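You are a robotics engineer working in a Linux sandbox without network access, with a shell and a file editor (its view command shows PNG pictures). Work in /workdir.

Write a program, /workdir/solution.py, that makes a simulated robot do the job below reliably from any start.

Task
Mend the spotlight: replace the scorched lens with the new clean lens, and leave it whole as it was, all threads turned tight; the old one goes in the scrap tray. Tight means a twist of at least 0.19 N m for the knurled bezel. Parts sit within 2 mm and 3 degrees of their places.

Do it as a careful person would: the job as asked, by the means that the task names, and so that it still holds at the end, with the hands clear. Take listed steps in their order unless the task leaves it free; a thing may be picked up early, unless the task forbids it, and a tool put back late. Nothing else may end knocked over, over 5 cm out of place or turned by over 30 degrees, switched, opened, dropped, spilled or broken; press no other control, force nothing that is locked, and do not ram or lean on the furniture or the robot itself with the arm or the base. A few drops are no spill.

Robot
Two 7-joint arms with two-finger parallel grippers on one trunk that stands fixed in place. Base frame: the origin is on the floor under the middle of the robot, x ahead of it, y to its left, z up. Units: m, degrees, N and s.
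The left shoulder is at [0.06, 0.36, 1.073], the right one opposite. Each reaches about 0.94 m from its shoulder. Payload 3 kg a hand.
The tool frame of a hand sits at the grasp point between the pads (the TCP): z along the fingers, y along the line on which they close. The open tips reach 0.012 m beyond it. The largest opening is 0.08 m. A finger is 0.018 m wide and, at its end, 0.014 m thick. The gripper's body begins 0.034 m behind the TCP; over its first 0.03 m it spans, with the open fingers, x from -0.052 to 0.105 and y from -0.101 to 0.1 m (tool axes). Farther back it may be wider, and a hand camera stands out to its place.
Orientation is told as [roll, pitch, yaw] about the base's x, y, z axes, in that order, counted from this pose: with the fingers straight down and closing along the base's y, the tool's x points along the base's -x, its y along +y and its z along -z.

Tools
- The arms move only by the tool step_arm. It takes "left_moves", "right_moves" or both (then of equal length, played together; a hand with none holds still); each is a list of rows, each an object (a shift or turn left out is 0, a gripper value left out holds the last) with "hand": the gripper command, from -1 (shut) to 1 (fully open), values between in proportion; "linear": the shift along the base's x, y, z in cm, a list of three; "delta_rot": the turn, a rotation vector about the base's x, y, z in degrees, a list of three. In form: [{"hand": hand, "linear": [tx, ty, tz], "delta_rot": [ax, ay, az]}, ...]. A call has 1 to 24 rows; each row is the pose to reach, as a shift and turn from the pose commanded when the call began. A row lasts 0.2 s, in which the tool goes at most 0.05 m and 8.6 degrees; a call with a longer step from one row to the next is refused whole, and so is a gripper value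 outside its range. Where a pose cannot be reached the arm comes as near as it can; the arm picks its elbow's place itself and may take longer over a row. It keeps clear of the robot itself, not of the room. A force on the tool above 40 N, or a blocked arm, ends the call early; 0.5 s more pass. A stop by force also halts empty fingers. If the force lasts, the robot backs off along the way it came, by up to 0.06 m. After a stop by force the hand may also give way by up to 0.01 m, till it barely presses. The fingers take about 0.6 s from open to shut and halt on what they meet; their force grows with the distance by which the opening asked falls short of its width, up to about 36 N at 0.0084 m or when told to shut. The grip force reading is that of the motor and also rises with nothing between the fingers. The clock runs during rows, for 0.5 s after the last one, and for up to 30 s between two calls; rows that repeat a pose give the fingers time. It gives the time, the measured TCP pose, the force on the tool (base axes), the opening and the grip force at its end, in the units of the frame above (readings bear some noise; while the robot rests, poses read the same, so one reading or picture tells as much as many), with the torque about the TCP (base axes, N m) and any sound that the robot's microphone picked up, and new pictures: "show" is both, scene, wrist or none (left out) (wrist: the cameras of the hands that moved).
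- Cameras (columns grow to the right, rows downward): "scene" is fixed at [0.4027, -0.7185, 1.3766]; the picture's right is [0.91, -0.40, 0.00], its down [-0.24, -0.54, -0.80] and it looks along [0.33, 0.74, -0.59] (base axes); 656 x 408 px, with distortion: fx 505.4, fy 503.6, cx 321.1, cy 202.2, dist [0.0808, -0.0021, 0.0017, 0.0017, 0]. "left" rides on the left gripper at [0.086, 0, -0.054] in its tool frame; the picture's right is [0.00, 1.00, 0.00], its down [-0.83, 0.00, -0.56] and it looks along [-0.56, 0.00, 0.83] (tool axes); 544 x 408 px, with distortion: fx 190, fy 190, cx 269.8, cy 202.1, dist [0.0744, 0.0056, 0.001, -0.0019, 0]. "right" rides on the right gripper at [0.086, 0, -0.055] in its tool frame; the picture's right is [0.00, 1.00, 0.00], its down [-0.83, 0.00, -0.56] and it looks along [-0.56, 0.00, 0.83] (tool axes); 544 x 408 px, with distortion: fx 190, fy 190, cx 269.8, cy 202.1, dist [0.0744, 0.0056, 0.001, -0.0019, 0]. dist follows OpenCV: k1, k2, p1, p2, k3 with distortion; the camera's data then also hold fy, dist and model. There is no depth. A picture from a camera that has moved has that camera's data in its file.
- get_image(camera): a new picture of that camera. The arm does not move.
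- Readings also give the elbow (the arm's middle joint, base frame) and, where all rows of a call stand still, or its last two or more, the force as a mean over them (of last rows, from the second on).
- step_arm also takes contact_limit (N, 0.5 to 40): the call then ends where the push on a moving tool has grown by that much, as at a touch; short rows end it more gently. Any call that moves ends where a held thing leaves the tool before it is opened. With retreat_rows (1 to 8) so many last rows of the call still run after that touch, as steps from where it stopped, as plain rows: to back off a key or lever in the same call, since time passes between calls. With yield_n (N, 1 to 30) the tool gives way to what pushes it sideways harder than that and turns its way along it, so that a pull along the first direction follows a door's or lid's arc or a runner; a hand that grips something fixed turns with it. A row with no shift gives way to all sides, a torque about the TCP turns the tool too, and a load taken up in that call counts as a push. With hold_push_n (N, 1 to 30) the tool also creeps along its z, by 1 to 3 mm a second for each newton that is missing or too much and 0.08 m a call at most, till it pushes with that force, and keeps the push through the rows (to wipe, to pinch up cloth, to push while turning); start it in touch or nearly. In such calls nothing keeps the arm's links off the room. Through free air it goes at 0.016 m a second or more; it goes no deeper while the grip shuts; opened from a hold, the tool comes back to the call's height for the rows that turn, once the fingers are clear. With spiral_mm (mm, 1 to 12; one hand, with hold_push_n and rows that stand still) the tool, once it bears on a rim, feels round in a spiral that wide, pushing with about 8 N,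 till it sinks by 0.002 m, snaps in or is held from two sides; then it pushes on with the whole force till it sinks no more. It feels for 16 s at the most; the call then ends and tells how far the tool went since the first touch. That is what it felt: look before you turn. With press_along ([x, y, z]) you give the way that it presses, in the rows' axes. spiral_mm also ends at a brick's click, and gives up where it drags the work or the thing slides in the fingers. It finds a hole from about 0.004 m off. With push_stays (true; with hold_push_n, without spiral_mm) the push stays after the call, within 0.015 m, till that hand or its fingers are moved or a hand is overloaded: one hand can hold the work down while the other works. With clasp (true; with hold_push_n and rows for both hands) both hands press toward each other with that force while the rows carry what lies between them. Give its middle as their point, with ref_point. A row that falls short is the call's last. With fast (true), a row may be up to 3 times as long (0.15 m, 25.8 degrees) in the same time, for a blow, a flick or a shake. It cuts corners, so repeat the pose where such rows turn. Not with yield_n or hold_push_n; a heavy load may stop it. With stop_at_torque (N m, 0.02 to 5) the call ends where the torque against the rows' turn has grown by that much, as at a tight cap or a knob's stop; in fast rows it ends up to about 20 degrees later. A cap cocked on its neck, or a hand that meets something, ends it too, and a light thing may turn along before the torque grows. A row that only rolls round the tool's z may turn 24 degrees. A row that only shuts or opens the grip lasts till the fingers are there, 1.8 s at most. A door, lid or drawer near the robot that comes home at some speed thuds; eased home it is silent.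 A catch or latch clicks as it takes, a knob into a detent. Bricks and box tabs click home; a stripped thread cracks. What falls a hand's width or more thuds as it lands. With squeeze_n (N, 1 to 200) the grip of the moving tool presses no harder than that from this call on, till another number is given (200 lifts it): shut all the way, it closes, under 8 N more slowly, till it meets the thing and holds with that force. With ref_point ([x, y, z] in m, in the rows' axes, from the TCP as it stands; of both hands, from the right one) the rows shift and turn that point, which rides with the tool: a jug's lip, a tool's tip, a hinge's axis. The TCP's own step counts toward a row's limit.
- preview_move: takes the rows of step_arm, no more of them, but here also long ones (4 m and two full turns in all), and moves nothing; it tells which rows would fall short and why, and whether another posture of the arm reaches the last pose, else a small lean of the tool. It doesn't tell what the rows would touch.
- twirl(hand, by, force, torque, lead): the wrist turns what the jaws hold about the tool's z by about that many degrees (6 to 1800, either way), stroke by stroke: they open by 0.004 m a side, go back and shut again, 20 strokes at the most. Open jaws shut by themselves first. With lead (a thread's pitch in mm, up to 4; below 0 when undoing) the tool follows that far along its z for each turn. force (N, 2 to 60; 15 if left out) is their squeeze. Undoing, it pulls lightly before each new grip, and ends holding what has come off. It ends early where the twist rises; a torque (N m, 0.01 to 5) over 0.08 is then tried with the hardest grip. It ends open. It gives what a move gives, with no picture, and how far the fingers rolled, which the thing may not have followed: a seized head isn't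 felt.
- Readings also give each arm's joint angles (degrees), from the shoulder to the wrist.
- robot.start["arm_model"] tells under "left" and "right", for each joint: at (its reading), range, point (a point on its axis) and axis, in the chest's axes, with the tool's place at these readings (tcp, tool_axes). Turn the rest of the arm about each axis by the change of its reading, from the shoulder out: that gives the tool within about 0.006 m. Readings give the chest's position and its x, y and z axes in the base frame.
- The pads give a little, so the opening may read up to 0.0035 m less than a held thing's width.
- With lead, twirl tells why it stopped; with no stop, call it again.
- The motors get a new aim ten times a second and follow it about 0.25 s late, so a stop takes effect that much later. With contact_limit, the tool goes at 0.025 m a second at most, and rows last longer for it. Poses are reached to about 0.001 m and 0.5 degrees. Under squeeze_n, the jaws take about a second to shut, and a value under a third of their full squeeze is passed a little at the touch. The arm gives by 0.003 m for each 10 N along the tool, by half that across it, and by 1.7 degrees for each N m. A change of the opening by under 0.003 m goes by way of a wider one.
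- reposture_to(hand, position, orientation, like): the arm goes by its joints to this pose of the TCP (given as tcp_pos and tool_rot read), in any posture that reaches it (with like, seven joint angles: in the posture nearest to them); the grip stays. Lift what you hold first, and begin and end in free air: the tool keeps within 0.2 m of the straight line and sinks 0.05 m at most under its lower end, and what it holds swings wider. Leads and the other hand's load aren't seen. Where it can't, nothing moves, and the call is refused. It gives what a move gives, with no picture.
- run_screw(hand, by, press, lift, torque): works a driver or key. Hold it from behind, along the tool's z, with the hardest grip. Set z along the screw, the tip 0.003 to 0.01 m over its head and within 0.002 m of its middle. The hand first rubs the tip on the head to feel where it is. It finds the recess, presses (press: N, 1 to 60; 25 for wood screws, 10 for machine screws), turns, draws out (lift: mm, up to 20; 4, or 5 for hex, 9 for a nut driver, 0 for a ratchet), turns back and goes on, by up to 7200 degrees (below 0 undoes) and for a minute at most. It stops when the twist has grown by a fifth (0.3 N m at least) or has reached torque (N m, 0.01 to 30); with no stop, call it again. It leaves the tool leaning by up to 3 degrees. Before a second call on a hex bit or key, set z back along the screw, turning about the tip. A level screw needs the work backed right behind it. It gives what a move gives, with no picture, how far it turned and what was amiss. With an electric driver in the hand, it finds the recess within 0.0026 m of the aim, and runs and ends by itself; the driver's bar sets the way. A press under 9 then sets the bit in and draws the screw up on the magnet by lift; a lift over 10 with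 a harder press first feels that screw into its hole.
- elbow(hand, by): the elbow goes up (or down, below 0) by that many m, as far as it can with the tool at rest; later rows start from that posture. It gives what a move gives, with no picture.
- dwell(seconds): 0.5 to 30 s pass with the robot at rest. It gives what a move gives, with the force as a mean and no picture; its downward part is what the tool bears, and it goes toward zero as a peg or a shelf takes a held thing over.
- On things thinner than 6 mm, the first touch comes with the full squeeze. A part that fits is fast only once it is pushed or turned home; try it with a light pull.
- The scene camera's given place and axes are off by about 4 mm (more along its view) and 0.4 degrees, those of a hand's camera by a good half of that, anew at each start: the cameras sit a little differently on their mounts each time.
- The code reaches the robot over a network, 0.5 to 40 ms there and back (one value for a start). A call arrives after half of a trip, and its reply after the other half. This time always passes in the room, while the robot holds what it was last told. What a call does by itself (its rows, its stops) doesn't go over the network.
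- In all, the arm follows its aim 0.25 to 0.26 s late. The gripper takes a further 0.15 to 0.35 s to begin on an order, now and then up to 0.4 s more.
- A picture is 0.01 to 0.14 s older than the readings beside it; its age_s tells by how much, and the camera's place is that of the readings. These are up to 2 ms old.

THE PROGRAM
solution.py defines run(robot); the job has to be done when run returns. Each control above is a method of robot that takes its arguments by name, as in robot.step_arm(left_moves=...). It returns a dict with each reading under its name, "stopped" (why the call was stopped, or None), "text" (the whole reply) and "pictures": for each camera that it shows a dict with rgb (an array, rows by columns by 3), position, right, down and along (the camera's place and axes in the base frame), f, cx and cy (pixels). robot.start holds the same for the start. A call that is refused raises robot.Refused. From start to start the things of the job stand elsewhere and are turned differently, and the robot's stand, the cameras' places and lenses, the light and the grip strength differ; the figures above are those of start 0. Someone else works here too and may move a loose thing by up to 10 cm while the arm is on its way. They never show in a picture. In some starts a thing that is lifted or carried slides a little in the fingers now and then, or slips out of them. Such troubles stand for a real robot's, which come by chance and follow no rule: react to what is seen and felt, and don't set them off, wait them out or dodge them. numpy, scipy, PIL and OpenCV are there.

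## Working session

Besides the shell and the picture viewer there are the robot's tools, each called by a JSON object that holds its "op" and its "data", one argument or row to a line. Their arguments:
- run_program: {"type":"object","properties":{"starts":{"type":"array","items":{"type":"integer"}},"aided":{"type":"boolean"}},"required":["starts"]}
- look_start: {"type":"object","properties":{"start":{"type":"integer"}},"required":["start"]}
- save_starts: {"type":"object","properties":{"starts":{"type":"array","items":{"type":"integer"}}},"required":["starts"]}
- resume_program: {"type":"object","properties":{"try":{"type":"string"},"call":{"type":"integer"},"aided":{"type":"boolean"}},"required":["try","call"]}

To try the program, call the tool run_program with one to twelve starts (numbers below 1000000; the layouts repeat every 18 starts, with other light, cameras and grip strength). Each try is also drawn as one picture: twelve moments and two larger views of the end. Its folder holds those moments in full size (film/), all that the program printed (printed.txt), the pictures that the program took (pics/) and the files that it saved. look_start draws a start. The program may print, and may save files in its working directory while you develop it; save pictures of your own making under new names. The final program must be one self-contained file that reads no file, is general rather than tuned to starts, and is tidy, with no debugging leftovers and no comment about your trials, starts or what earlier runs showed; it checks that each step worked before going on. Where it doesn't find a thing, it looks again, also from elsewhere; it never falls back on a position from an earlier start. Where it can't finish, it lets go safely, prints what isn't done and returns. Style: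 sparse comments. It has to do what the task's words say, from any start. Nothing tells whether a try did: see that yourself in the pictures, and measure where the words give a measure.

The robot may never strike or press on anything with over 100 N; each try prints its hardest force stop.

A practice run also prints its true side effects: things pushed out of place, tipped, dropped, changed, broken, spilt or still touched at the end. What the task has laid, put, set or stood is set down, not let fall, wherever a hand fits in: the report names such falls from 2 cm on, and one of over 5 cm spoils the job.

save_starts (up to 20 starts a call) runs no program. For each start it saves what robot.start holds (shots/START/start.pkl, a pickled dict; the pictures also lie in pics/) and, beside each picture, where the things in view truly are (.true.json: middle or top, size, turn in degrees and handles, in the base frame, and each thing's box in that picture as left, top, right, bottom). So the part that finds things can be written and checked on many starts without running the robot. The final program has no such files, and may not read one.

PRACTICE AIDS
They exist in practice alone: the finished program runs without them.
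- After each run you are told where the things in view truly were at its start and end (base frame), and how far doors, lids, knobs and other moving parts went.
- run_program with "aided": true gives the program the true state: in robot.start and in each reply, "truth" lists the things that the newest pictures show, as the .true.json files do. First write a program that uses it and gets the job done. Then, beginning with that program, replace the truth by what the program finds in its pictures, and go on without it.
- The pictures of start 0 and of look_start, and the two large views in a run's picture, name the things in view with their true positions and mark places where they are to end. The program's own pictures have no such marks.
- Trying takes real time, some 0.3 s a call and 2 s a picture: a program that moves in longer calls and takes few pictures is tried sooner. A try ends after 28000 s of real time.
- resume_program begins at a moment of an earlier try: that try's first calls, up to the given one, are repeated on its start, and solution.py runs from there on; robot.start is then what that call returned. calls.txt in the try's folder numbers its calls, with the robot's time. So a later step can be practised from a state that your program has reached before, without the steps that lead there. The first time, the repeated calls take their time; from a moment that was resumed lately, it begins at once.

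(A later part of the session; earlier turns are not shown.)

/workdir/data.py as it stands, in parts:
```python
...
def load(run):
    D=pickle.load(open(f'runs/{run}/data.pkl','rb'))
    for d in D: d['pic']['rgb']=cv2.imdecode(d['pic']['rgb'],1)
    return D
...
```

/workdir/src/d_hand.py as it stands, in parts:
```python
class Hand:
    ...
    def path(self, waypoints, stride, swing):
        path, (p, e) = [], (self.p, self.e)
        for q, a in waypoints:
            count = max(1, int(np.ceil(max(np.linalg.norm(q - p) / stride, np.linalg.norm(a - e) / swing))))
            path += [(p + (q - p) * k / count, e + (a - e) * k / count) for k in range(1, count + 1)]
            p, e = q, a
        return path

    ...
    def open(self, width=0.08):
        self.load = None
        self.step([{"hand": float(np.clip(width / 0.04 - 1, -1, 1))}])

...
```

{"op": "run_program", "data": {
  "starts": [135,136,137,138,139,140,141,142,143,144,145,146]
}}

```text
start 135: the program ran to its end; ended at 328 s after 251 calls; force stops 0; side effects: none; picture: runs/035_start135/film.png
truly, at the start (base frame, m): clean lens middle [0.583, -0.069, 0.749], turned 173.0 degrees; knurled bezel middle [0.765, -0.11, 0.825], turned -90.0 degrees; scorched lens middle [0.765, -0.11, 0.827], turned -90.0 degrees; scrap top [0.625, -0.186, 0.744], turned -76.0 degrees; scrap tray middle [0.625, -0.186, 0.752], turned -76.0 degrees; yellow plug middle [0.629, -0.402, 0.746], turned -90.0 degrees; red plug middle [0.585, -0.459, 0.746], turned -90.0 degrees; glow paint jar middle [0.67, 0.28, 0.767], turned -90.0 degrees; blue plug middle [0.673, -0.414, 0.746], turned -90.0 degrees; red tape gun middle [0.734, 0.156, 0.769], turned 2.0 degrees; cobweb pack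 middle [0.77, 0.28, 0.758], turned -2.0 degrees; green plug middle [0.717, -0.452, 0.746], turned -90.0 degrees; wall kit carton right bottom flap middle [0.63, 0.42, 0.744], turned to -0.0 degrees (shut 90.0, open 0.0); wall kit carton back bottom flap middle [0.626, 0.45, 0.751], turned to 0.0 degrees (shut 90.0, open 0.0); wall kit carton right wall middle [0.715, 0.42, 0.744], turned to 2.0 degrees (shut 90.0, open 0.0)
truly, at the end (base frame, m): clean lens middle [0.765, -0.11, 0.827], turned 176.0 degrees; knurled bezel middle [0.765, -0.11, 0.825], turned -101.0 degrees; scorched lens middle [0.625, -0.187, 0.753], turned -93.0 degrees; scrap top [0.625, -0.186, 0.744], turned -76.0 degrees; red plug middle [0.585, -0.459, 0.746], turned -90.0 degrees; wall kit carton back bottom flap middle [0.626, 0.45, 0.751], turned to 0.0 degrees (shut 90.0, open 0.0); wall kit carton right bottom flap middle [0.63, 0.42, 0.744], turned to -0.0 degrees (shut 90.0, open 0.0); yellow plug middle [0.629, -0.402, 0.746], turned -90.0 degrees; blue plug middle [0.673, -0.414, 0.746], turned -90.0 degrees; wall kit carton front bottom flap middle [0.626, 0.6, 0.742], turned to 0.0 degrees (shut 90.0, open 0.0); wall kit carton left bottom flap middle [0.63, 0.63, 0.748], turned to 0.0 degrees (shut 90.0, open 0.0); glow paint jar middle [0.67, 0.28, 0.767], turned -90.0 degrees; wall kit carton back wall middle [0.715, 0.45, 0.751], turned to 178.0 degrees (shut 90.0, open 0.0); wall kit carton right wall middle [0.715, 0.42, 0.744], turned to 2.0 degrees (shut 90.0, open 0.0); green plug middle [0.717, -0.452, 0.746], turned -90.0 degrees
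truly, parts that move: wall kit carton right bottom flap turns from 90 (shut) to 0 (open) degrees: -0 at the start, -0 to -0 on the way, -0 at the end; wall kit carton back bottom flap turns from 90 (shut) to 0 (open) degrees: 0 at the start, 0 to 0 on the way, 0 at the end; wall kit carton right wall turns from 90 (shut) to 0 (open) degrees: 2 at the start, 2 to 2 on the way, 2 at the end; wall kit carton back wall turns from 90 (shut) to 0 (open) degrees: 178 at the start, 178 to 178 on the way, 178 at the end; wall kit carton front bottom flap turns from 90 (shut) to 0 (open) degrees: 0 at the start, 0 to 0 on the way, 0 at the end; wall kit carton left bottom flap turns from 90 (shut) to 0 (open) degrees: 0 at the start, 0 to 0 on the way, 0 at the end; wall kit carton right top flap turns from 90 (shut) to 0 (open) degrees: -0 at the start, -0 to -0 on the way, -0 at the end
Done: the clean lens is in, the bezel is tight and the scorched lens is in the tray.

start 136: the program ran to its end; ended at 324 s after 215 calls; force stops 0; side effects: none; picture: runs/035_start136/film.png
truly, at the start (base frame, m): clean lens middle [0.775, 0.097, 0.749], turned 23.0 degrees; knurled bezel middle [0.765, -0.01, 0.825], turned -90.0 degrees; scorched lens middle [0.765, -0.01, 0.827], turned -90.0 degrees; scrap top [0.639, 0.035, 0.744], turned -166.0 degrees; glow paint jar middle [0.67, 0.38, 0.767], turned -90.0 degrees; red tape gun middle [0.734, 0.256, 0.769], turned 2.0 degrees; cobweb pack middle [0.77, 0.38, 0.758], turned -2.0 degrees; wall kit carton right bottom flap middle [0.63, 0.52, 0.744], turned to -0.0 degrees (shut 90.0, open 0.0); yellow plug middle [0.629, -0.302, 0.746], turned -90.0 degrees; wall kit carton back bottom flap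 middle [0.626, 0.55, 0.751], turned to 0.0 degrees (shut 90.0, open 0.0); blue plug middle [0.673, -0.314, 0.746], turned -90.0 degrees; wall kit carton right wall middle [0.715, 0.52, 0.744], turned to 2.0 degrees (shut 90.0, open 0.0); wall kit carton back wall middle [0.715, 0.55, 0.751], turned to 178.0 degrees (shut 90.0, open 0.0); red plug middle [0.585, -0.359, 0.746], turned -90.0 degrees; scrap tray middle [0.639, 0.035, 0.752], turned -166.0 degrees; green plug middle [0.717, -0.352, 0.746], turned -90.0 degrees
truly, at the end (base frame, m): clean lens middle [0.765, -0.01, 0.827], turned 4.0 degrees; knurled bezel middle [0.765, -0.01, 0.825], turned -67.0 degrees; scorched lens middle [0.637, 0.035, 0.753], turned -72.0 degrees; scrap top [0.639, 0.035, 0.744], turned -166.0 degrees; red plug middle [0.585, -0.359, 0.746], turned -90.0 degrees; yellow plug middle [0.629, -0.302, 0.746], turned -90.0 degrees; blue plug middle [0.673, -0.314, 0.746], turned -90.0 degrees; green plug middle [0.717, -0.352, 0.746], turned -90.0 degrees
truly, parts that move: wall kit carton right bottom flap turns from 90 (shut) to 0 (open) degrees: -0 at the start, -0 to -0 on the way, -0 at the end; wall kit carton back bottom flap turns from 90 (shut) to 0 (open) degrees: 0 at the start, 0 to 0 on the way, 0 at the end; wall kit carton right wall turns from 90 (shut) to 0 (open) degrees: 2 at the start, 2 to 2 on the way, 2 at the end; wall kit carton back wall turns from 90 (shut) to 0 (open) degrees: 178 at the start, 178 to 178 on the way, 178 at the end; wall kit carton right top flap turns from 90 (shut) to 0 (open) degrees: -0 at the start, -0 to -0 on the way, -0 at the end; wall kit carton front bottom flap turns from 90 (shut) to 0 (open) degrees: 0 at the start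, 0 to 0 on the way, 0 at the end
Done: the clean lens is in, the bezel is tight and the scorched lens is in the tray.

start 137: the program ran to its end; ended at 290 s after 210 calls; force stops 0; side effects: none; picture: runs/035_start137/film.png
truly, at the start (base frame, m): clean lens middle [0.633, 0.155, 0.749], turned -176.0 degrees; knurled bezel middle [0.765, 0.09, 0.825], turned -90.0 degrees; scorched lens middle [0.765, 0.09, 0.827], turned -90.0 degrees; scrap top [0.64, 0.0, 0.744], turned -104.0 degrees; yellow plug middle [0.629, -0.202, 0.746], turned -90.0 degrees; glow paint jar middle [0.67, 0.48, 0.767], turned -90.0 degrees; blue plug middle [0.673, -0.214, 0.746], turned -90.0 degrees; red plug middle [0.585, -0.259, 0.746], turned -90.0 degrees; green plug middle [0.717, -0.252, 0.746], turned -90.0 degrees; red tape gun middle [0.734, 0.356, 0.769], turned 2.0 degrees; scrap tray middle [0.64, 0.0, 0.752], turned -104.0 degrees; cobweb pack middle [0.77, 0.48, 0.758], turned -2.0 degrees; wall kit carton right bottom flap middle [0.63, 0.62, 0.744], turned to -0.0 degrees (shut 90.0, open 0.0); wall kit carton back bottom flap middle [0.626, 0.65, 0.751], turned to 0.0 degrees (shut 90.0, open 0.0)
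truly, at the end (base frame, m): clean lens middle [0.765, 0.09, 0.827], turned -170.0 degrees; knurled bezel middle [0.765, 0.09, 0.825], turned -72.0 degrees; scorched lens middle [0.637, -0.001, 0.753], turned -91.0 degrees; scrap top [0.64, 0.0, 0.744], turned -104.0 degrees; red plug middle [0.585, -0.259, 0.746], turned -90.0 degrees; yellow plug middle [0.629, -0.202, 0.746], turned -90.0 degrees
truly, parts that move: wall kit carton right bottom flap turns from 90 (shut) to 0 (open) degrees: -0 at the start, -0 to -0 on the way, -0 at the end; wall kit carton back bottom flap turns from 90 (shut) to 0 (open) degrees: 0 at the start, 0 to 0 on the way, 0 at the end
Done: the clean lens is in, the bezel is tight and the scorched lens is in the tray.

start 138: the program ran to its end; ended at 292 s after 207 calls; force stops 0; side effects: none; picture: runs/035_start138/film.png
truly, at the start (base frame, m): clean lens middle [0.803, 0.22, 0.749], turned -17.0 degrees; knurled bezel middle [0.765, 0.09, 0.825], turned -90.0 degrees; scorched lens middle [0.765, 0.09, 0.827], turned -90.0 degrees; scrap top [0.651, -0.044, 0.744], turned -81.0 degrees; glow paint jar middle [0.67, 0.48, 0.767], turned -90.0 degrees; red plug middle [0.585, -0.259, 0.746], turned -90.0 degrees; yellow plug middle [0.629, -0.202, 0.746], turned -90.0 degrees; red tape gun middle [0.734, 0.356, 0.769], turned 2.0 degrees; blue plug middle [0.673, -0.214, 0.746], turned -90.0 degrees; cobweb pack middle [0.77, 0.48, 0.758], turned -2.0 degrees; green plug middle [0.717, -0.252, 0.746], turned -90.0 degrees; scrap tray middle [0.651, -0.044, 0.752], turned -81.0 degrees; wall kit carton right bottom flap middle [0.63, 0.62, 0.744], turned to -0.0 degrees (shut 90.0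, open 0.0); wall kit carton back bottom flap middle [0.626, 0.65, 0.751], turned to 0.0 degrees (shut 90.0, open 0.0); wall kit carton right wall middle [0.715, 0.62, 0.744], turned to 2.0 degrees (shut 90.0, open 0.0); wall kit carton back wall middle [0.715, 0.65, 0.751], turned to 178.0 degrees (shut 90.0, open 0.0)
truly, at the end (base frame, m): clean lens middle [0.764, 0.09, 0.827], turned -17.0 degrees; knurled bezel middle [0.765, 0.09, 0.825], turned -41.0 degrees; scorched lens middle [0.65, -0.046, 0.753], turned -94.0 degrees; scrap top [0.651, -0.044, 0.744], turned -81.0 degrees; glow paint jar middle [0.67, 0.48, 0.767], turned -90.0 degrees; red plug middle [0.585, -0.259, 0.746], turned -90.0 degrees; yellow plug middle [0.629, -0.202, 0.746], turned -90.0 degrees
truly, parts that move: wall kit carton right bottom flap turns from 90 (shut) to 0 (open) degrees: -0 at the start, -0 to -0 on the way, -0 at the end; wall kit carton back bottom flap turns from 90 (shut) to 0 (open) degrees: 0 at the start, 0 to 0 on the way, 0 at the end; wall kit carton right wall turns from 90 (shut) to 0 (open) degrees: 2 at the start, 2 to 2 on the way, 2 at the end; wall kit carton back wall turns from 90 (shut) to 0 (open) degrees: 178 at the start, 178 to 178 on the way, 178 at the end; wall kit carton back top flap turns from 90 (shut) to 0 (open) degrees: 0 at the start, 0 to 0 on the way, 0 at the end; wall kit carton right top flap turns from 90 (shut) to 0 (open) degrees: -0 at the start, -0 to -0 on the way, -0 at the end
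Done: the clean lens is in, the bezel is tight and the scorched lens is in the tray.

start 139: the program ran to its end; ended at 313 s after 210 calls; force stops 0; side effects: none; picture: runs/035_start139/film.png
truly, at the start (base frame, m): clean lens middle [0.754, 0.23, 0.749], turned 88.0 degrees; knurled bezel middle [0.815, 0.09, 0.825], turned -90.0 degrees; scorched lens middle [0.815, 0.09, 0.827], turned -90.0 degrees; scrap top [0.723, -0.058, 0.744], turned -84.0 degrees; glow paint jar middle [0.72, 0.48, 0.767], turned -90.0 degrees; red tape gun middle [0.784, 0.356, 0.769], turned 2.0 degrees; yellow plug middle [0.679, -0.202, 0.746], turned -90.0 degrees; red plug middle [0.635, -0.259, 0.746], turned -90.0 degrees; scrap tray middle [0.723, -0.058, 0.752], turned -84.0 degrees; blue plug middle [0.723, -0.214, 0.746], turned -90.0 degrees; cobweb pack middle [0.82, 0.48, 0.758], turned -2.0 degrees; green plug middle [0.767, -0.252, 0.746], turned -90.0 degrees; wall kit carton right bottom flap middle [0.68, 0.62, 0.744], turned to -0.0 degrees (shut 90.0, open 0.0)
truly, at the end (base frame, m): clean lens middle [0.814, 0.09, 0.827], turned 88.0 degrees; knurled bezel middle [0.815, 0.09, 0.825], turned 9.0 degrees; scorched lens middle [0.726, -0.058, 0.753], turned -92.0 degrees; scrap top [0.723, -0.058, 0.744], turned -84.0 degrees; glow paint jar middle [0.72, 0.48, 0.767], turned -90.0 degrees; red plug middle [0.635, -0.259, 0.746], turned -90.0 degrees; wall kit carton right bottom flap middle [0.68, 0.62, 0.744], turned to -0.0 degrees (shut 90.0, open 0.0); wall kit carton back bottom flap middle [0.676, 0.65, 0.751], turned to 0.0 degrees (shut 90.0, open 0.0)
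truly, parts that move: wall kit carton right bottom flap turns from 90 (shut) to 0 (open) degrees: -0 at the start, -0 to -0 on the way, -0 at the end; wall kit carton back top flap turns from 90 (shut) to 0 (open) degrees: 0 at the start, 0 to 0 on the way, 0 at the end; wall kit carton back bottom flap turns from 90 (shut) to 0 (open) degrees: 0 at the start, 0 to 0 on the way, 0 at the end
Done: the clean lens is in, the bezel is tight and the scorched lens is in the tray.

start 140: the program ran to its end; ended at 292 s after 204 calls; force stops 0; side effects: none; picture: runs/035_start140/film.png
truly, at the start (base frame, m): clean lens middle [0.676, 0.088, 0.749], turned 172.0 degrees; knurled bezel middle [0.765, -0.01, 0.825], turned -90.0 degrees; scorched lens middle [0.765, -0.01, 0.827], turned -90.0 degrees; scrap top [0.635, -0.12, 0.744], turned -51.0 degrees; red tape gun middle [0.734, 0.256, 0.769], turned 2.0 degrees; glow paint jar middle [0.67, 0.38, 0.767], turned -90.0 degrees; red plug middle [0.585, -0.359, 0.746], turned -90.0 degrees; yellow plug middle [0.629, -0.302, 0.746], turned -90.0 degrees; cobweb pack middle [0.77, 0.38, 0.758], turned -2.0 degrees; blue plug middle [0.673, -0.314, 0.746], turned -90.0 degrees; scrap tray middle [0.635, -0.12, 0.752], turned -51.0 degrees; green plug middle [0.717, -0.352, 0.746], turned -90.0 degrees; marking tape roll middle [0.87, 0.38, 0.752], turned 0.0 degrees; wall kit carton right bottom flap middle [0.63, 0.52, 0.744], turned to -0.0 degrees (shut 90.0, open 0.0); wall kit carton right wall middle [0.715, 0.52, 0.744], turned to 2.0 degrees (shut 90.0, open 0.0); wall kit carton back bottom flap middle [0.626, 0.55, 0.751], turned to 0.0 degrees (shut 90.0, open 0.0)
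truly, at the end (base frame, m): clean lens middle [0.764, -0.01, 0.827], turned 173.0 degrees; knurled bezel middle [0.765, -0.01, 0.825], turned -18.0 degrees; scorched lens middle [0.639, -0.122, 0.753], turned -94.0 degrees; scrap top [0.635, -0.12, 0.744], turned -51.0 degrees; red plug middle [0.585, -0.359, 0.746], turned -90.0 degrees; wall kit carton back bottom flap middle [0.626, 0.55, 0.751], turned to 0.0 degrees (shut 90.0, open 0.0); wall kit carton right bottom flap middle [0.63, 0.52, 0.744], turned to -0.0 degrees (shut 90.0, open 0.0); glow paint jar middle [0.67, 0.38, 0.767], turned -90.0 degrees; yellow plug middle [0.629, -0.302, 0.746], turned -90.0 degrees; blue plug middle [0.673, -0.314, 0.746], turned -90.0 degrees; wall kit carton right wall middle [0.715, 0.52, 0.744], turned to 2.0 degrees (shut 90.0, open 0.0); wall kit carton back wall middle [0.715, 0.55, 0.751], turned to 178.0 degrees (shut 90.0, open 0.0); green plug middle [0.717, -0.352, 0.746], turned -90.0 degrees
truly, parts that move: wall kit carton right bottom flap turns from 90 (shut) to 0 (open) degrees: -0 at the start, -0 to -0 on the way, -0 at the end; wall kit carton right wall turns from 90 (shut) to 0 (open) degrees: 2 at the start, 2 to 2 on the way, 2 at the end; wall kit carton back bottom flap turns from 90 (shut) to 0 (open) degrees: 0 at the start, 0 to 0 on the way, 0 at the end; wall kit carton back wall turns from 90 (shut) to 0 (open) degrees: 178 at the start, 178 to 178 on the way, 178 at the end; wall kit carton front bottom flap turns from 90 (shut) to 0 (open) degrees: 0 at the start, 0 to 0 on the way, 0 at the end
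Done: the clean lens is in, the bezel is tight and the scorched lens is in the tray.

start 141: the program ran to its end; ended at 361 s after 258 calls; force stops 0; side effects: none; picture: runs/035_start141/film.png
truly, at the start (base frame, m): clean lens middle [0.78, 0.11, 0.749], turned -83.0 degrees; knurled bezel middle [0.765, -0.01, 0.825], turned -90.0 degrees; scorched lens middle [0.765, -0.01, 0.827], turned -90.0 degrees; scrap top [0.816, -0.16, 0.744], turned -102.0 degrees; yellow plug middle [0.629, -0.302, 0.746], turned -90.0 degrees; red plug middle [0.585, -0.359, 0.746], turned -90.0 degrees; blue plug middle [0.673, -0.314, 0.746], turned -90.0 degrees; glow paint jar middle [0.67, 0.38, 0.767], turned -90.0 degrees; green plug middle [0.717, -0.352, 0.746], turned -90.0 degrees; red tape gun middle [0.734, 0.256, 0.769], turned 2.0 degrees; cobweb pack middle [0.77, 0.38, 0.758], turned -2.0 degrees; scrap tray middle [0.816, -0.16, 0.752], turned -102.0 degrees; wall kit carton right bottom flap middle [0.63, 0.52, 0.744], turned to -0.0 degrees (shut 90.0, open 0.0)
truly, at the end (base frame, m): clean lens middle [0.764, -0.01, 0.827], turned -162.0 degrees; knurled bezel middle [0.765, -0.01, 0.825], turned 26.0 degrees; scorched lens middle [0.818, -0.16, 0.753], turned -172.0 degrees; scrap top [0.816, -0.16, 0.744], turned -102.0 degrees; red plug middle [0.585, -0.359, 0.746], turned -90.0 degrees; yellow plug middle [0.629, -0.302, 0.746], turned -90.0 degrees; blue plug middle [0.673, -0.314, 0.746], turned -90.0 degrees; green plug middle [0.717, -0.352, 0.746], turned -90.0 degrees
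truly, parts that move: wall kit carton right bottom flap turns from 90 (shut) to 0 (open) degrees: -0 at the start, -0 to -0 on the way, -0 at the end; wall kit carton right wall turns from 90 (shut) to 0 (open) degrees: 2 at the start, 2 to 2 on the way, 2 at the end; wall kit carton back bottom flap turns from 90 (shut) to 0 (open) degrees: 0 at the start, 0 to 0 on the way, 0 at the end; wall kit carton back wall turns from 90 (shut) to 0 (open) degrees: 178 at the start, 178 to 178 on the way, 178 at the end; wall kit carton right top flap turns from 90 (shut) to 0 (open) degrees: -0 at the start, -0 to -0 on the way, -0 at the end
Done: the clean lens is in, the bezel is tight and the scorched lens is in the tray.

start 142: the program ran to its end; ended at 342 s after 241 calls; force stops 0; side effects: none; picture: runs/035_start142/film.png
truly, at the start (base frame, m): clean lens middle [0.66, 0.147, 0.749], turned -68.0 degrees; knurled bezel middle [0.765, 0.04, 0.825], turned -90.0 degrees; scorched lens middle [0.765, 0.04, 0.827], turned -90.0 degrees; scrap top [0.773, -0.096, 0.744], turned -67.0 degrees; yellow plug middle [0.629, -0.252, 0.746], turned -90.0 degrees; blue plug middle [0.673, -0.264, 0.746], turned -90.0 degrees; red plug middle [0.585, -0.309, 0.746], turned -90.0 degrees; glow paint jar middle [0.67, 0.43, 0.767], turned -90.0 degrees; green plug middle [0.717, -0.302, 0.746], turned -90.0 degrees; scrap tray middle [0.773, -0.096, 0.752], turned -67.0 degrees; red tape gun middle [0.734, 0.306, 0.769], turned 2.0 degrees; cobweb pack middle [0.77, 0.43, 0.758], turned -2.0 degrees; wall kit carton right bottom flap middle [0.63, 0.57, 0.744], turned to -0.0 degrees (shut 90.0, open 0.0)
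truly, at the end (base frame, m): clean lens middle [0.766, 0.04, 0.827], turned -66.0 degrees; knurled bezel middle [0.765, 0.04, 0.825], turned 29.0 degrees; scorched lens middle [0.776, -0.091, 0.753], turned 172.0 degrees; scrap top [0.773, -0.096, 0.744], turned -67.0 degrees; red plug middle [0.585, -0.309, 0.746], turned -90.0 degrees; glow paint jar middle [0.67, 0.43, 0.767], turned -90.0 degrees; wall kit carton right bottom flap middle [0.63, 0.57, 0.744], turned to -0.0 degrees (shut 90.0, open 0.0); wall kit carton back bottom flap middle [0.626, 0.6, 0.751], turned to 0.0 degrees (shut 90.0, open 0.0); yellow plug middle [0.629, -0.252, 0.746], turned -90.0 degrees; blue plug middle [0.673, -0.264, 0.746], turned -90.0 degrees; wall kit carton right wall middle [0.715, 0.57, 0.744], turned to 2.0 degrees (shut 90.0, open 0.0); wall kit carton back wall middle [0.715, 0.6, 0.751], turned to 178.0 degrees (shut 90.0, open 0.0)
truly, parts that move: wall kit carton right bottom flap turns from 90 (shut) to 0 (open) degrees: -0 at the start, -0 to -0 on the way, -0 at the end; wall kit carton right wall turns from 90 (shut) to 0 (open) degrees: 2 at the start, 2 to 2 on the way, 2 at the end; wall kit carton right top flap turns from 90 (shut) to 0 (open) degrees: -0 at the start, -0 to -0 on the way, -0 at the end; wall kit carton back wall turns from 90 (shut) to 0 (open) degrees: 178 at the start, 178 to 178 on the way, 178 at the end; wall kit carton back bottom flap turns from 90 (shut) to 0 (open) degrees: 0 at the start, 0 to 0 on the way, 0 at the end
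Done: the clean lens is in, the bezel is tight and the scorched lens is in the tray.

start 143: the program ran to its end; ended at 312 s after 218 calls; force stops 0; side effects: none; picture: runs/035_start143/film.png
truly, at the start (base frame, m): clean lens middle [0.645, 0.035, 0.749], turned 33.0 degrees; knurled bezel middle [0.815, -0.11, 0.825], turned -90.0 degrees; scorched lens middle [0.815, -0.11, 0.827], turned -90.0 degrees; scrap top [0.821, -0.231, 0.744], turned -106.0 degrees; glow paint jar middle [0.72, 0.28, 0.767], turned -90.0 degrees; red tape gun middle [0.784, 0.156, 0.769], turned 2.0 degrees; red plug middle [0.635, -0.459, 0.746], turned -90.0 degrees; yellow plug middle [0.679, -0.402, 0.746], turned -90.0 degrees; cobweb pack middle [0.82, 0.28, 0.758], turned -2.0 degrees; blue plug middle [0.723, -0.414, 0.746], turned -90.0 degrees; wall kit carton right bottom flap middle [0.68, 0.42, 0.744], turned to -0.0 degrees (shut 90.0, open 0.0)
truly, at the end (base frame, m): clean lens middle [0.815, -0.11, 0.827], turned 33.0 degrees; knurled bezel middle [0.815, -0.11, 0.825], turned 178.0 degrees; scorched lens middle [0.822, -0.235, 0.753], turned -109.0 degrees; scrap top [0.821, -0.231, 0.744], turned -106.0 degrees; red plug middle [0.635, -0.459, 0.746], turned -90.0 degrees; wall kit carton back bottom flap middle [0.676, 0.45, 0.751], turned to 0.0 degrees (shut 90.0, open 0.0); yellow plug middle [0.679, -0.402, 0.746], turned -90.0 degrees; wall kit carton right bottom flap middle [0.68, 0.42, 0.744], turned to -0.0 degrees (shut 90.0, open 0.0); wall kit carton front bottom flap middle [0.676, 0.6, 0.742], turned to 0.0 degrees (shut 90.0, open 0.0); blue plug middle [0.723, -0.414, 0.746], turned -90.0 degrees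; wall kit carton left bottom flap middle [0.68, 0.63, 0.748], turned to 0.0 degrees (shut 90.0, open 0.0); glow paint jar middle [0.72, 0.28, 0.767], turned -90.0 degrees
truly, parts that move: wall kit carton right bottom flap turns from 90 (shut) to 0 (open) degrees: -0 at the start, -0 to -0 on the way, -0 at the end; wall kit carton back bottom flap turns from 90 (shut) to 0 (open) degrees: 0 at the start, 0 to 0 on the way, 0 at the end; wall kit carton right wall turns from 90 (shut) to 0 (open) degrees: 2 at the start, 2 to 2 on the way, 2 at the end; wall kit carton back wall turns from 90 (shut) to 0 (open) degrees: 178 at the start, 178 to 178 on the way, 178 at the end; wall kit carton front bottom flap turns from 90 (shut) to 0 (open) degrees: 0 at the start, 0 to 0 on the way, 0 at the end; wall kit carton left bottom flap turns from 90 (shut) to 0 (open) degrees: 0 at the start, 0 to 0 on the way, 0 at the end; wall kit carton right top flap turns from 90 (shut) to 0 (open) degrees: -0 at the start, -0 to -0 on the way, -0 at the end
Done: the clean lens is in, the bezel is tight and the scorched lens is in the tray.

start 144: the program ran to its end; ended at 317 s after 219 calls; force stops 0; side effects: none; picture: runs/035_start144/film.png
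truly, at the start (base frame, m): clean lens middle [0.786, 0.0, 0.749], turned 145.0 degrees; knurled bezel middle [0.765, -0.11, 0.825], turned -90.0 degrees; scorched lens middle [0.765, -0.11, 0.827], turned -90.0 degrees; scrap top [0.66, -0.25, 0.744], turned -91.0 degrees; yellow plug middle [0.629, -0.402, 0.746], turned -90.0 degrees; red plug middle [0.585, -0.459, 0.746], turned -90.0 degrees; blue plug middle [0.673, -0.414, 0.746], turned -90.0 degrees; red tape gun middle [0.734, 0.156, 0.769], turned 2.0 degrees; scrap tray middle [0.66, -0.25, 0.752], turned -91.0 degrees; glow paint jar middle [0.67, 0.28, 0.767], turned -90.0 degrees; green plug middle [0.717, -0.452, 0.746], turned -90.0 degrees; cobweb pack middle [0.77, 0.28, 0.758], turned -2.0 degrees
truly, at the end (base frame, m): clean lens middle [0.765, -0.111, 0.827], turned 98.0 degrees; knurled bezel middle [0.765, -0.11, 0.825], turned -20.0 degrees; scorched lens middle [0.665, -0.252, 0.753], turned -89.0 degrees; scrap top [0.66, -0.25, 0.744], turned -91.0 degrees; red plug middle [0.585, -0.459, 0.746], turned -90.0 degrees; wall kit carton back bottom flap middle [0.626, 0.45, 0.751], turned to 0.0 degrees (shut 90.0, open 0.0); yellow plug middle [0.629, -0.402, 0.746], turned -90.0 degrees; wall kit carton right bottom flap middle [0.63, 0.42, 0.744], turned to -0.0 degrees (shut 90.0, open 0.0); blue plug middle [0.673, -0.414, 0.746], turned -90.0 degrees; wall kit carton front bottom flap middle [0.626, 0.6, 0.742], turned to 0.0 degrees (shut 90.0, open 0.0); wall kit carton left bottom flap middle [0.63, 0.63, 0.748], turned to 0.0 degrees (shut 90.0, open 0.0); glow paint jar middle [0.67, 0.28, 0.767], turned -90.0 degrees; wall kit carton back wall middle [0.715, 0.45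, 0.751], turned to 178.0 degrees (shut 90.0, open 0.0); green plug middle [0.717, -0.452, 0.746], turned -90.0 degrees; wall kit carton right wall middle [0.715, 0.42, 0.744], turned to 2.0 degrees (shut 90.0, open 0.0); scrap tray middle [0.66, -0.25, 0.752], turned -91.0 degrees
truly, parts that move: wall kit carton right bottom flap turns from 90 (shut) to 0 (open) degrees: -0 at the start, -0 to -0 on the way, -0 at the end; wall kit carton right wall turns from 90 (shut) to 0 (open) degrees: 2 at the start, 2 to 2 on the way, 2 at the end; wall kit carton back bottom flap turns from 90 (shut) to 0 (open) degrees: 0 at the start, 0 to 0 on the way, 0 at the end; wall kit carton back wall turns from 90 (shut) to 0 (open) degrees: 178 at the start, 178 to 178 on the way, 178 at the end; wall kit carton front bottom flap turns from 90 (shut) to 0 (open) degrees: 0 at the start, 0 to 0 on the way, 0 at the end; wall kit carton left bottom flap turns from 90 (shut) to 0 (open) degrees: 0 at the start, 0 to 0 on the way, 0 at the end; wall kit carton right top flap turns from 90 (shut) to 0 (open) degrees: -0 at the start, -0 to -0 on the way, -0 at the end
Done: the clean lens is in, the bezel is tight and the scorched lens is in the tray.

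start 145: the program ran to its end; ended at 322 s after 226 calls; force stops 0; side effects: none; picture: runs/035_start145/film.png
truly, at the start (base frame, m): clean lens middle [0.701, -0.041, 0.749], turned 137.0 degrees; knurled bezel middle [0.815, -0.11, 0.825], turned -90.0 degrees; scorched lens middle [0.815, -0.11, 0.827], turned -90.0 degrees; scrap top [0.72, -0.211, 0.744], turned -119.0 degrees; glow paint jar middle [0.72, 0.28, 0.767], turned -90.0 degrees; red plug middle [0.635, -0.459, 0.746], turned -90.0 degrees; yellow plug middle [0.679, -0.402, 0.746], turned -90.0 degrees; scrap tray middle [0.72, -0.211, 0.752], turned -119.0 degrees; red tape gun middle [0.784, 0.156, 0.769], turned 2.0 degrees; blue plug middle [0.723, -0.414, 0.746], turned -90.0 degrees; cobweb pack middle [0.82, 0.28, 0.758], turned -2.0 degrees; wall kit carton right bottom flap middle [0.68, 0.42, 0.744], turned to -0.0 degrees (shut 90.0, open 0.0); green plug middle [0.767, -0.452, 0.746], turned -90.0 degrees; wall kit carton back bottom flap middle [0.676, 0.45, 0.751], turned to 0.0 degrees (shut 90.0, open 0.0)
truly, at the end (base frame, m): clean lens middle [0.815, -0.11, 0.827], turned 137.0 degrees; knurled bezel middle [0.815, -0.11, 0.825], turned -86.0 degrees; scorched lens middle [0.727, -0.215, 0.753], turned -86.0 degrees; scrap top [0.72, -0.211, 0.744], turned -119.0 degrees; red plug middle [0.635, -0.459, 0.746], turned -90.0 degrees; wall kit carton back bottom flap middle [0.676, 0.45, 0.751], turned to 0.0 degrees (shut 90.0, open 0.0); yellow plug middle [0.679, -0.402, 0.746], turned -90.0 degrees; wall kit carton right bottom flap middle [0.68, 0.42, 0.744], turned to -0.0 degrees (shut 90.0, open 0.0); wall kit carton front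 bottom flap middle [0.676, 0.6, 0.742], turned to 0.0 degrees (shut 90.0, open 0.0); blue plug middle [0.723, -0.414, 0.746], turned -90.0 degrees; wall kit carton left bottom flap middle [0.68, 0.63, 0.748], turned to 0.0 degrees (shut 90.0, open 0.0); glow paint jar middle [0.72, 0.28, 0.767], turned -90.0 degrees
truly, parts that move: wall kit carton right bottom flap turns from 90 (shut) to 0 (open) degrees: -0 at the start, -0 to -0 on the way, -0 at the end; wall kit carton back bottom flap turns from 90 (shut) to 0 (open) degrees: 0 at the start, 0 to 0 on the way, 0 at the end; wall kit carton right wall turns from 90 (shut) to 0 (open) degrees: 2 at the start, 2 to 2 on the way, 2 at the end; wall kit carton back wall turns from 90 (shut) to 0 (open) degrees: 178 at the start, 178 to 178 on the way, 178 at the end; wall kit carton front bottom flap turns from 90 (shut) to 0 (open) degrees: 0 at the start, 0 to 0 on the way, 0 at the end; wall kit carton left bottom flap turns from 90 (shut) to 0 (open) degrees: 0 at the start, 0 to 0 on the way, 0 at the end; wall kit carton right top flap turns from 90 (shut) to 0 (open) degrees: -0 at the start, -0 to -0 on the way, -0 at the end; wall kit carton back top flap turns from 90 (shut) to 0 (open) degrees: 0 at the start, 0 to 0 on the way, 0 at the end
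Done: the clean lens is in, the bezel is tight and the scorched lens is in the tray.

start 146: the program ran to its end; ended at 284 s after 208 calls; force stops 0; side effects: none; picture: runs/035_start146/film.png
truly, at the start (base frame, m): clean lens middle [0.699, -0.059, 0.749], turned 51.0 degrees; knurled bezel middle [0.765, 0.09, 0.825], turned -90.0 degrees; scorched lens middle [0.765, 0.09, 0.827], turned -90.0 degrees; scrap top [0.64, 0.078, 0.744], turned -167.0 degrees; red plug middle [0.585, -0.259, 0.746], turned -90.0 degrees; yellow plug middle [0.629, -0.202, 0.746], turned -90.0 degrees; blue plug middle [0.673, -0.214, 0.746], turned -90.0 degrees; glow paint jar middle [0.67, 0.48, 0.767], turned -90.0 degrees; red tape gun middle [0.734, 0.356, 0.769], turned 2.0 degrees; green plug middle [0.717, -0.252, 0.746], turned -90.0 degrees; cobweb pack middle [0.77, 0.48, 0.758], turned -2.0 degrees; scrap tray middle [0.64, 0.078, 0.752], turned -167.0 degrees
truly, at the end (base frame, m): clean lens middle [0.765, 0.09, 0.827], turned 50.0 degrees; knurled bezel middle [0.765, 0.09, 0.825], turned -71.0 degrees; scorched lens middle [0.642, 0.075, 0.753], turned -75.0 degrees; scrap top [0.64, 0.078, 0.744], turned -167.0 degrees; glow paint jar middle [0.67, 0.48, 0.767], turned -90.0 degrees; red plug middle [0.585, -0.259, 0.746], turned -90.0 degrees; wall kit carton right bottom flap middle [0.63, 0.62, 0.744], turned to -0.0 degrees (shut 90.0, open 0.0); wall kit carton back bottom flap middle [0.626, 0.65, 0.751], turned to 0.0 degrees (shut 90.0, open 0.0); yellow plug middle [0.629, -0.202, 0.746], turned -90.0 degrees
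truly, parts that move: wall kit carton right top flap turns from 90 (shut) to 0 (open) degrees: -0 at the start, -0 to -0 on the way, -0 at the end; wall kit carton right bottom flap turns from 90 (shut) to 0 (open) degrees: -0 at the start, -0 to -0 on the way, -0 at the end; wall kit carton back wall turns from 90 (shut) to 0 (open) degrees: 178 at the start, 178 to 178 on the way, 178 at the end; wall kit carton back bottom flap turns from 90 (shut) to 0 (open) degrees: 0 at the start, 0 to 0 on the way, 0 at the end
Done: the clean lens is in, the bezel is tight and the scorched lens is in the tray.
```

```bash
cd /workdir && cmp solution.py keep/final_v7.py && echo same; ls runs/035_start135 runs/035_start135/film | head -30; sed -n '100,104p' runs/035_start135/calls.txt | cut -c1-260; grep -c -i "left the tool\|thud" runs/035_*/calls.txt
```

```text
same
runs/035_start135:
calls.txt
film
film.png
pics
printed.txt
solution.py

runs/035_start135/film:
00_0s.png
01_18s.png
02_39s.png
03_57s.png
04_81s.png
05_99s.png
06_127s.png
07_150s.png
08_187s.png
09_226s.png
10_280s.png
11_328s.png
100 140.2 s step_arm
101 141.3 s step_arm
102 142.5 s step_arm
103 143.4 s step_arm
104 144.8 s step_arm
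runs/035_start135/calls.txt:0
runs/035_start136/calls.txt:0
runs/035_start137/calls.txt:0
runs/035_start138/calls.txt:0
runs/035_start139/calls.txt:0
runs/035_start140/calls.txt:0
runs/035_start141/calls.txt:0
runs/035_start142/calls.txt:0
runs/035_start143/calls.txt:0
runs/035_start144/calls.txt:0
runs/035_start145/calls.txt:0
runs/035_start146/calls.txt:0
```

```bash
cd /workdir && ls runs/035_start135/pics | head -4; python - <<'E'
import glob,json,os
import numpy as np
def seq(r):
    out=[]
    for f in sorted(glob.glob(f'{r}/pics/*.json')):
        if 'true' in f or 'scene' in f or os.path.basename(f).startswith('000'): continue
        d=json.load(open(f)); 
        z=d['position'][2]-.054-.74
        out.append(os.path.basename(f).split('_')[1][0]+f"{100*z:.0f}")
    return ' '.join(out)
for r in ['runs/034_start132','runs/033_start119']+sorted(glob.glob('runs/035_*')): print(r[5:],seq(r))
E
```

```text
000_left.json
000_left.png
000_right.json
000_right.png
034_start132 l29 r29 r18 r13 r13 r13 r13 r4 r6 r5 r7 r14 r7 r14 r13 r14 r6 r14 r19
033_start119 l30 r29 l18 l13 l13 l13 l13 l19 l19 l19 l22 l14 l6 l4 l6 l6 l7 l13 l7 l14 l10 l10 l13 l14 l6 l14 l19
035_start135 l29 r30 r18 r13 r13 r13 r13 r4 r6 r6 r7 r13 r7 r14 r7 r13 r13 r13 r6 r13 r19
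035_start136 l29 r29 r18 r13 r13 r13 r13 r4 r6 r6 r7 l13 l7 l4 l6 r13 r7 r14 r13 r14 r6 r14 r19
035_start137 l29 r29 l18 l13 l13 l13 l13 l4 l6 l9 l7 l14 l7 l14 l13 l14 l6 l14 l19
035_start138 l29 r29 l18 l13 l13 l13 l13 l4 l6 l6 l7 l13 l7 l14 l13 l14 l6 l13 l19
035_start139 l29 r29 l18 l13 l13 l13 l13 l8 l6 l6 l7 l14 l7 l14 l13 l14 l6 l14 l19
035_start140 l30 r29 r18 r13 r13 r13 r13 r9 r6 r6 r7 r14 r7 r14 r13 r13 r6 r14 r19
035_start141 l29 r29 r17 r12 r12 r12 r12 r5 r6 r9 r10 l14 l7 l17 l10 l9 l10 r13 r7 r14 r12 r13 r6 r14 r19
035_start142 l29 r29 l18 l13 l13 l13 l13 l5 l6 l3 l4 l14 l6 l14 l13 l14 l6 l19 l19 l19 l22 l13 l6 l13 l19
035_start143 l29 r29 r17 r13 r12 r12 r12 r4 r6 r9 r7 r13 r7 r14 r13 r14 r6 r14 r19
035_start144 l29 r29 r18 r13 r13 r13 r13 r8 r6 r6 r7 r12 r5 r7 r5 r14 r7 r14 r13 r14 r6 r14 r19
035_start145 l29 r29 r18 r13 r13 r13 r13 r4 r6 r5 r7 r13 r7 r13 r12 r14 r6 r14 r6 r14 r10 r19
035_start146 l29 r29 l18 l13 l13 l13 l13 l4 l6 l6 l7 l13 l7 l14 l13 l14 l6 l14 l19
```

```bash
cd /workdir && python - <<'E'
import glob,cv2,numpy as np
ims=[]
for r in sorted(glob.glob('runs/035_*')):
    im=cv2.imread(sorted(glob.glob(r+'/film/*.png'))[-1]); im=cv2.resize(im,(426,265),interpolation=cv2.INTER_AREA)
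    cv2.putText(im,r[-3:],(5,20),0,.7,(0,0,255),2); ims.append(im)
cv2.imwrite('tmp/a.png',np.vstack([np.hstack(ims[k:k+3]) for k in range(0,12,3)]))
E
```

```text
(no output)
```

View /workdir/tmp/a.png

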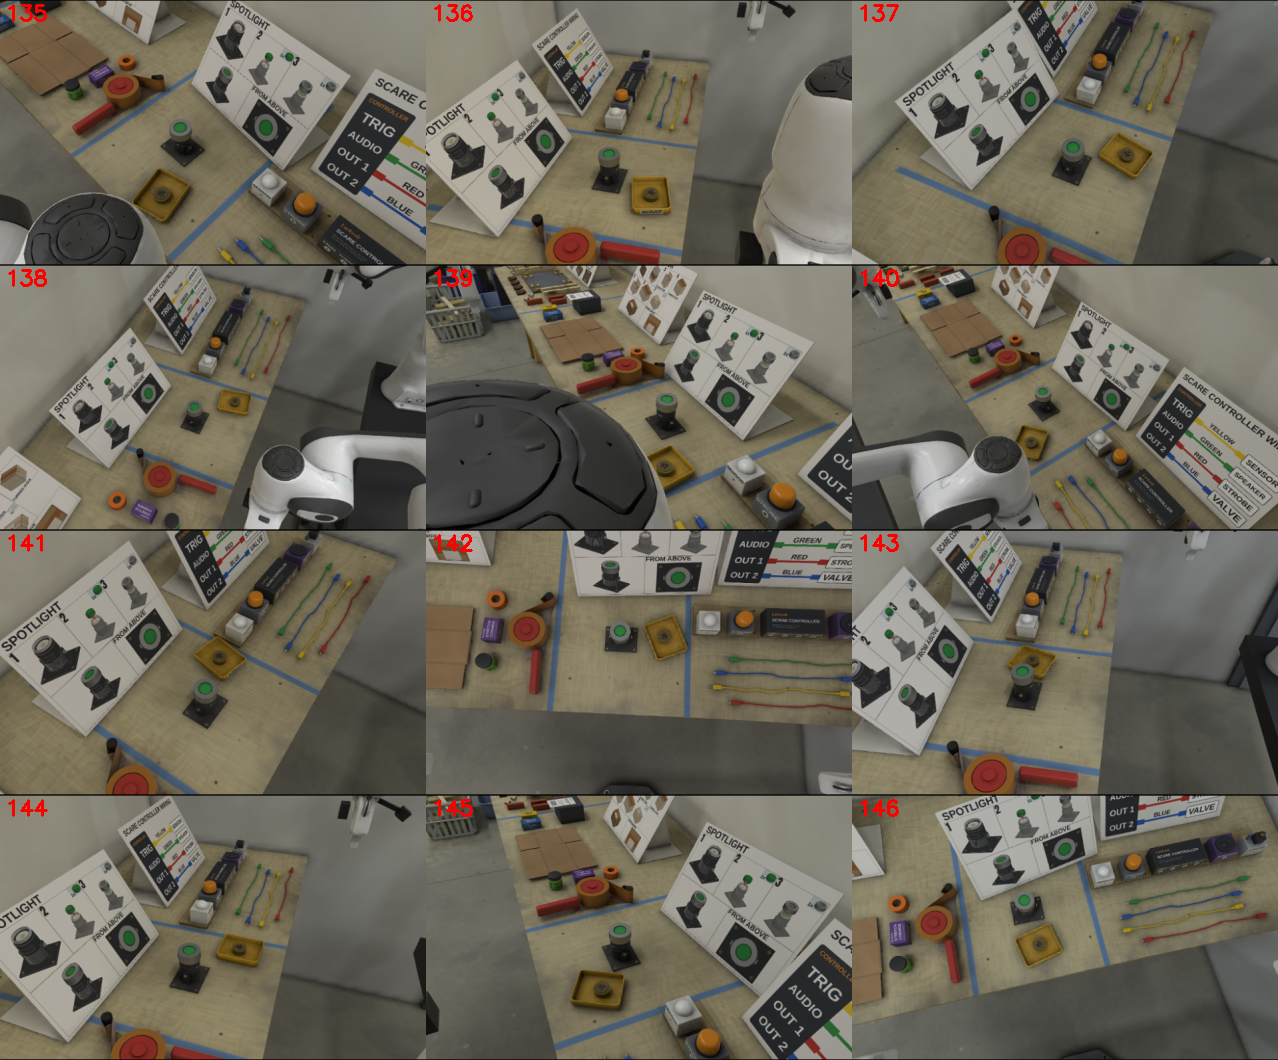

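```bash
cd /workdir && python - <<'E'
import glob,cv2,os,numpy as np
rows=[]
for r,idx in (('141',(12,13,14,15,16)),('142',(15,16,17,18,21)),('145',(16,17,18,19,20))):
    fs=[f for f in sorted(glob.glob(f'runs/035_start{r}/pics/*.png')) if not os.path.basename(f).startswith('000')]
    row=[]
    for k in idx:
        im=cv2.resize(cv2.imread(fs[k])[30:360,110:440],(260,260),interpolation=cv2.INTER_AREA)
        cv2.putText(im,r+' '+os.path.basename(fs[k])[:-4],(3,16),0,.55,(0,0,255),2); row.append(im)
    rows.append(np.hstack(row))
cv2.imwrite('tmp/a.png',np.vstack(rows))
E
```

```text
(no output)
```

View /workdir/tmp/a.png

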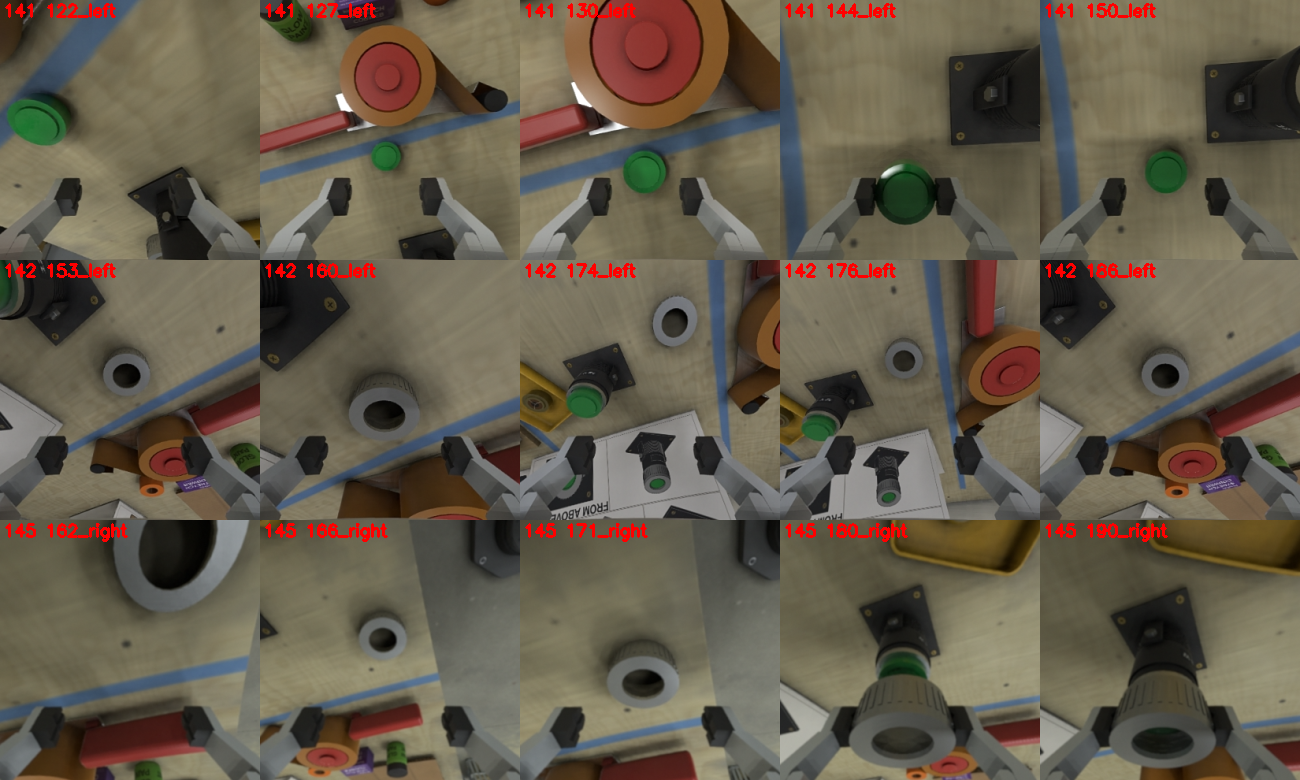

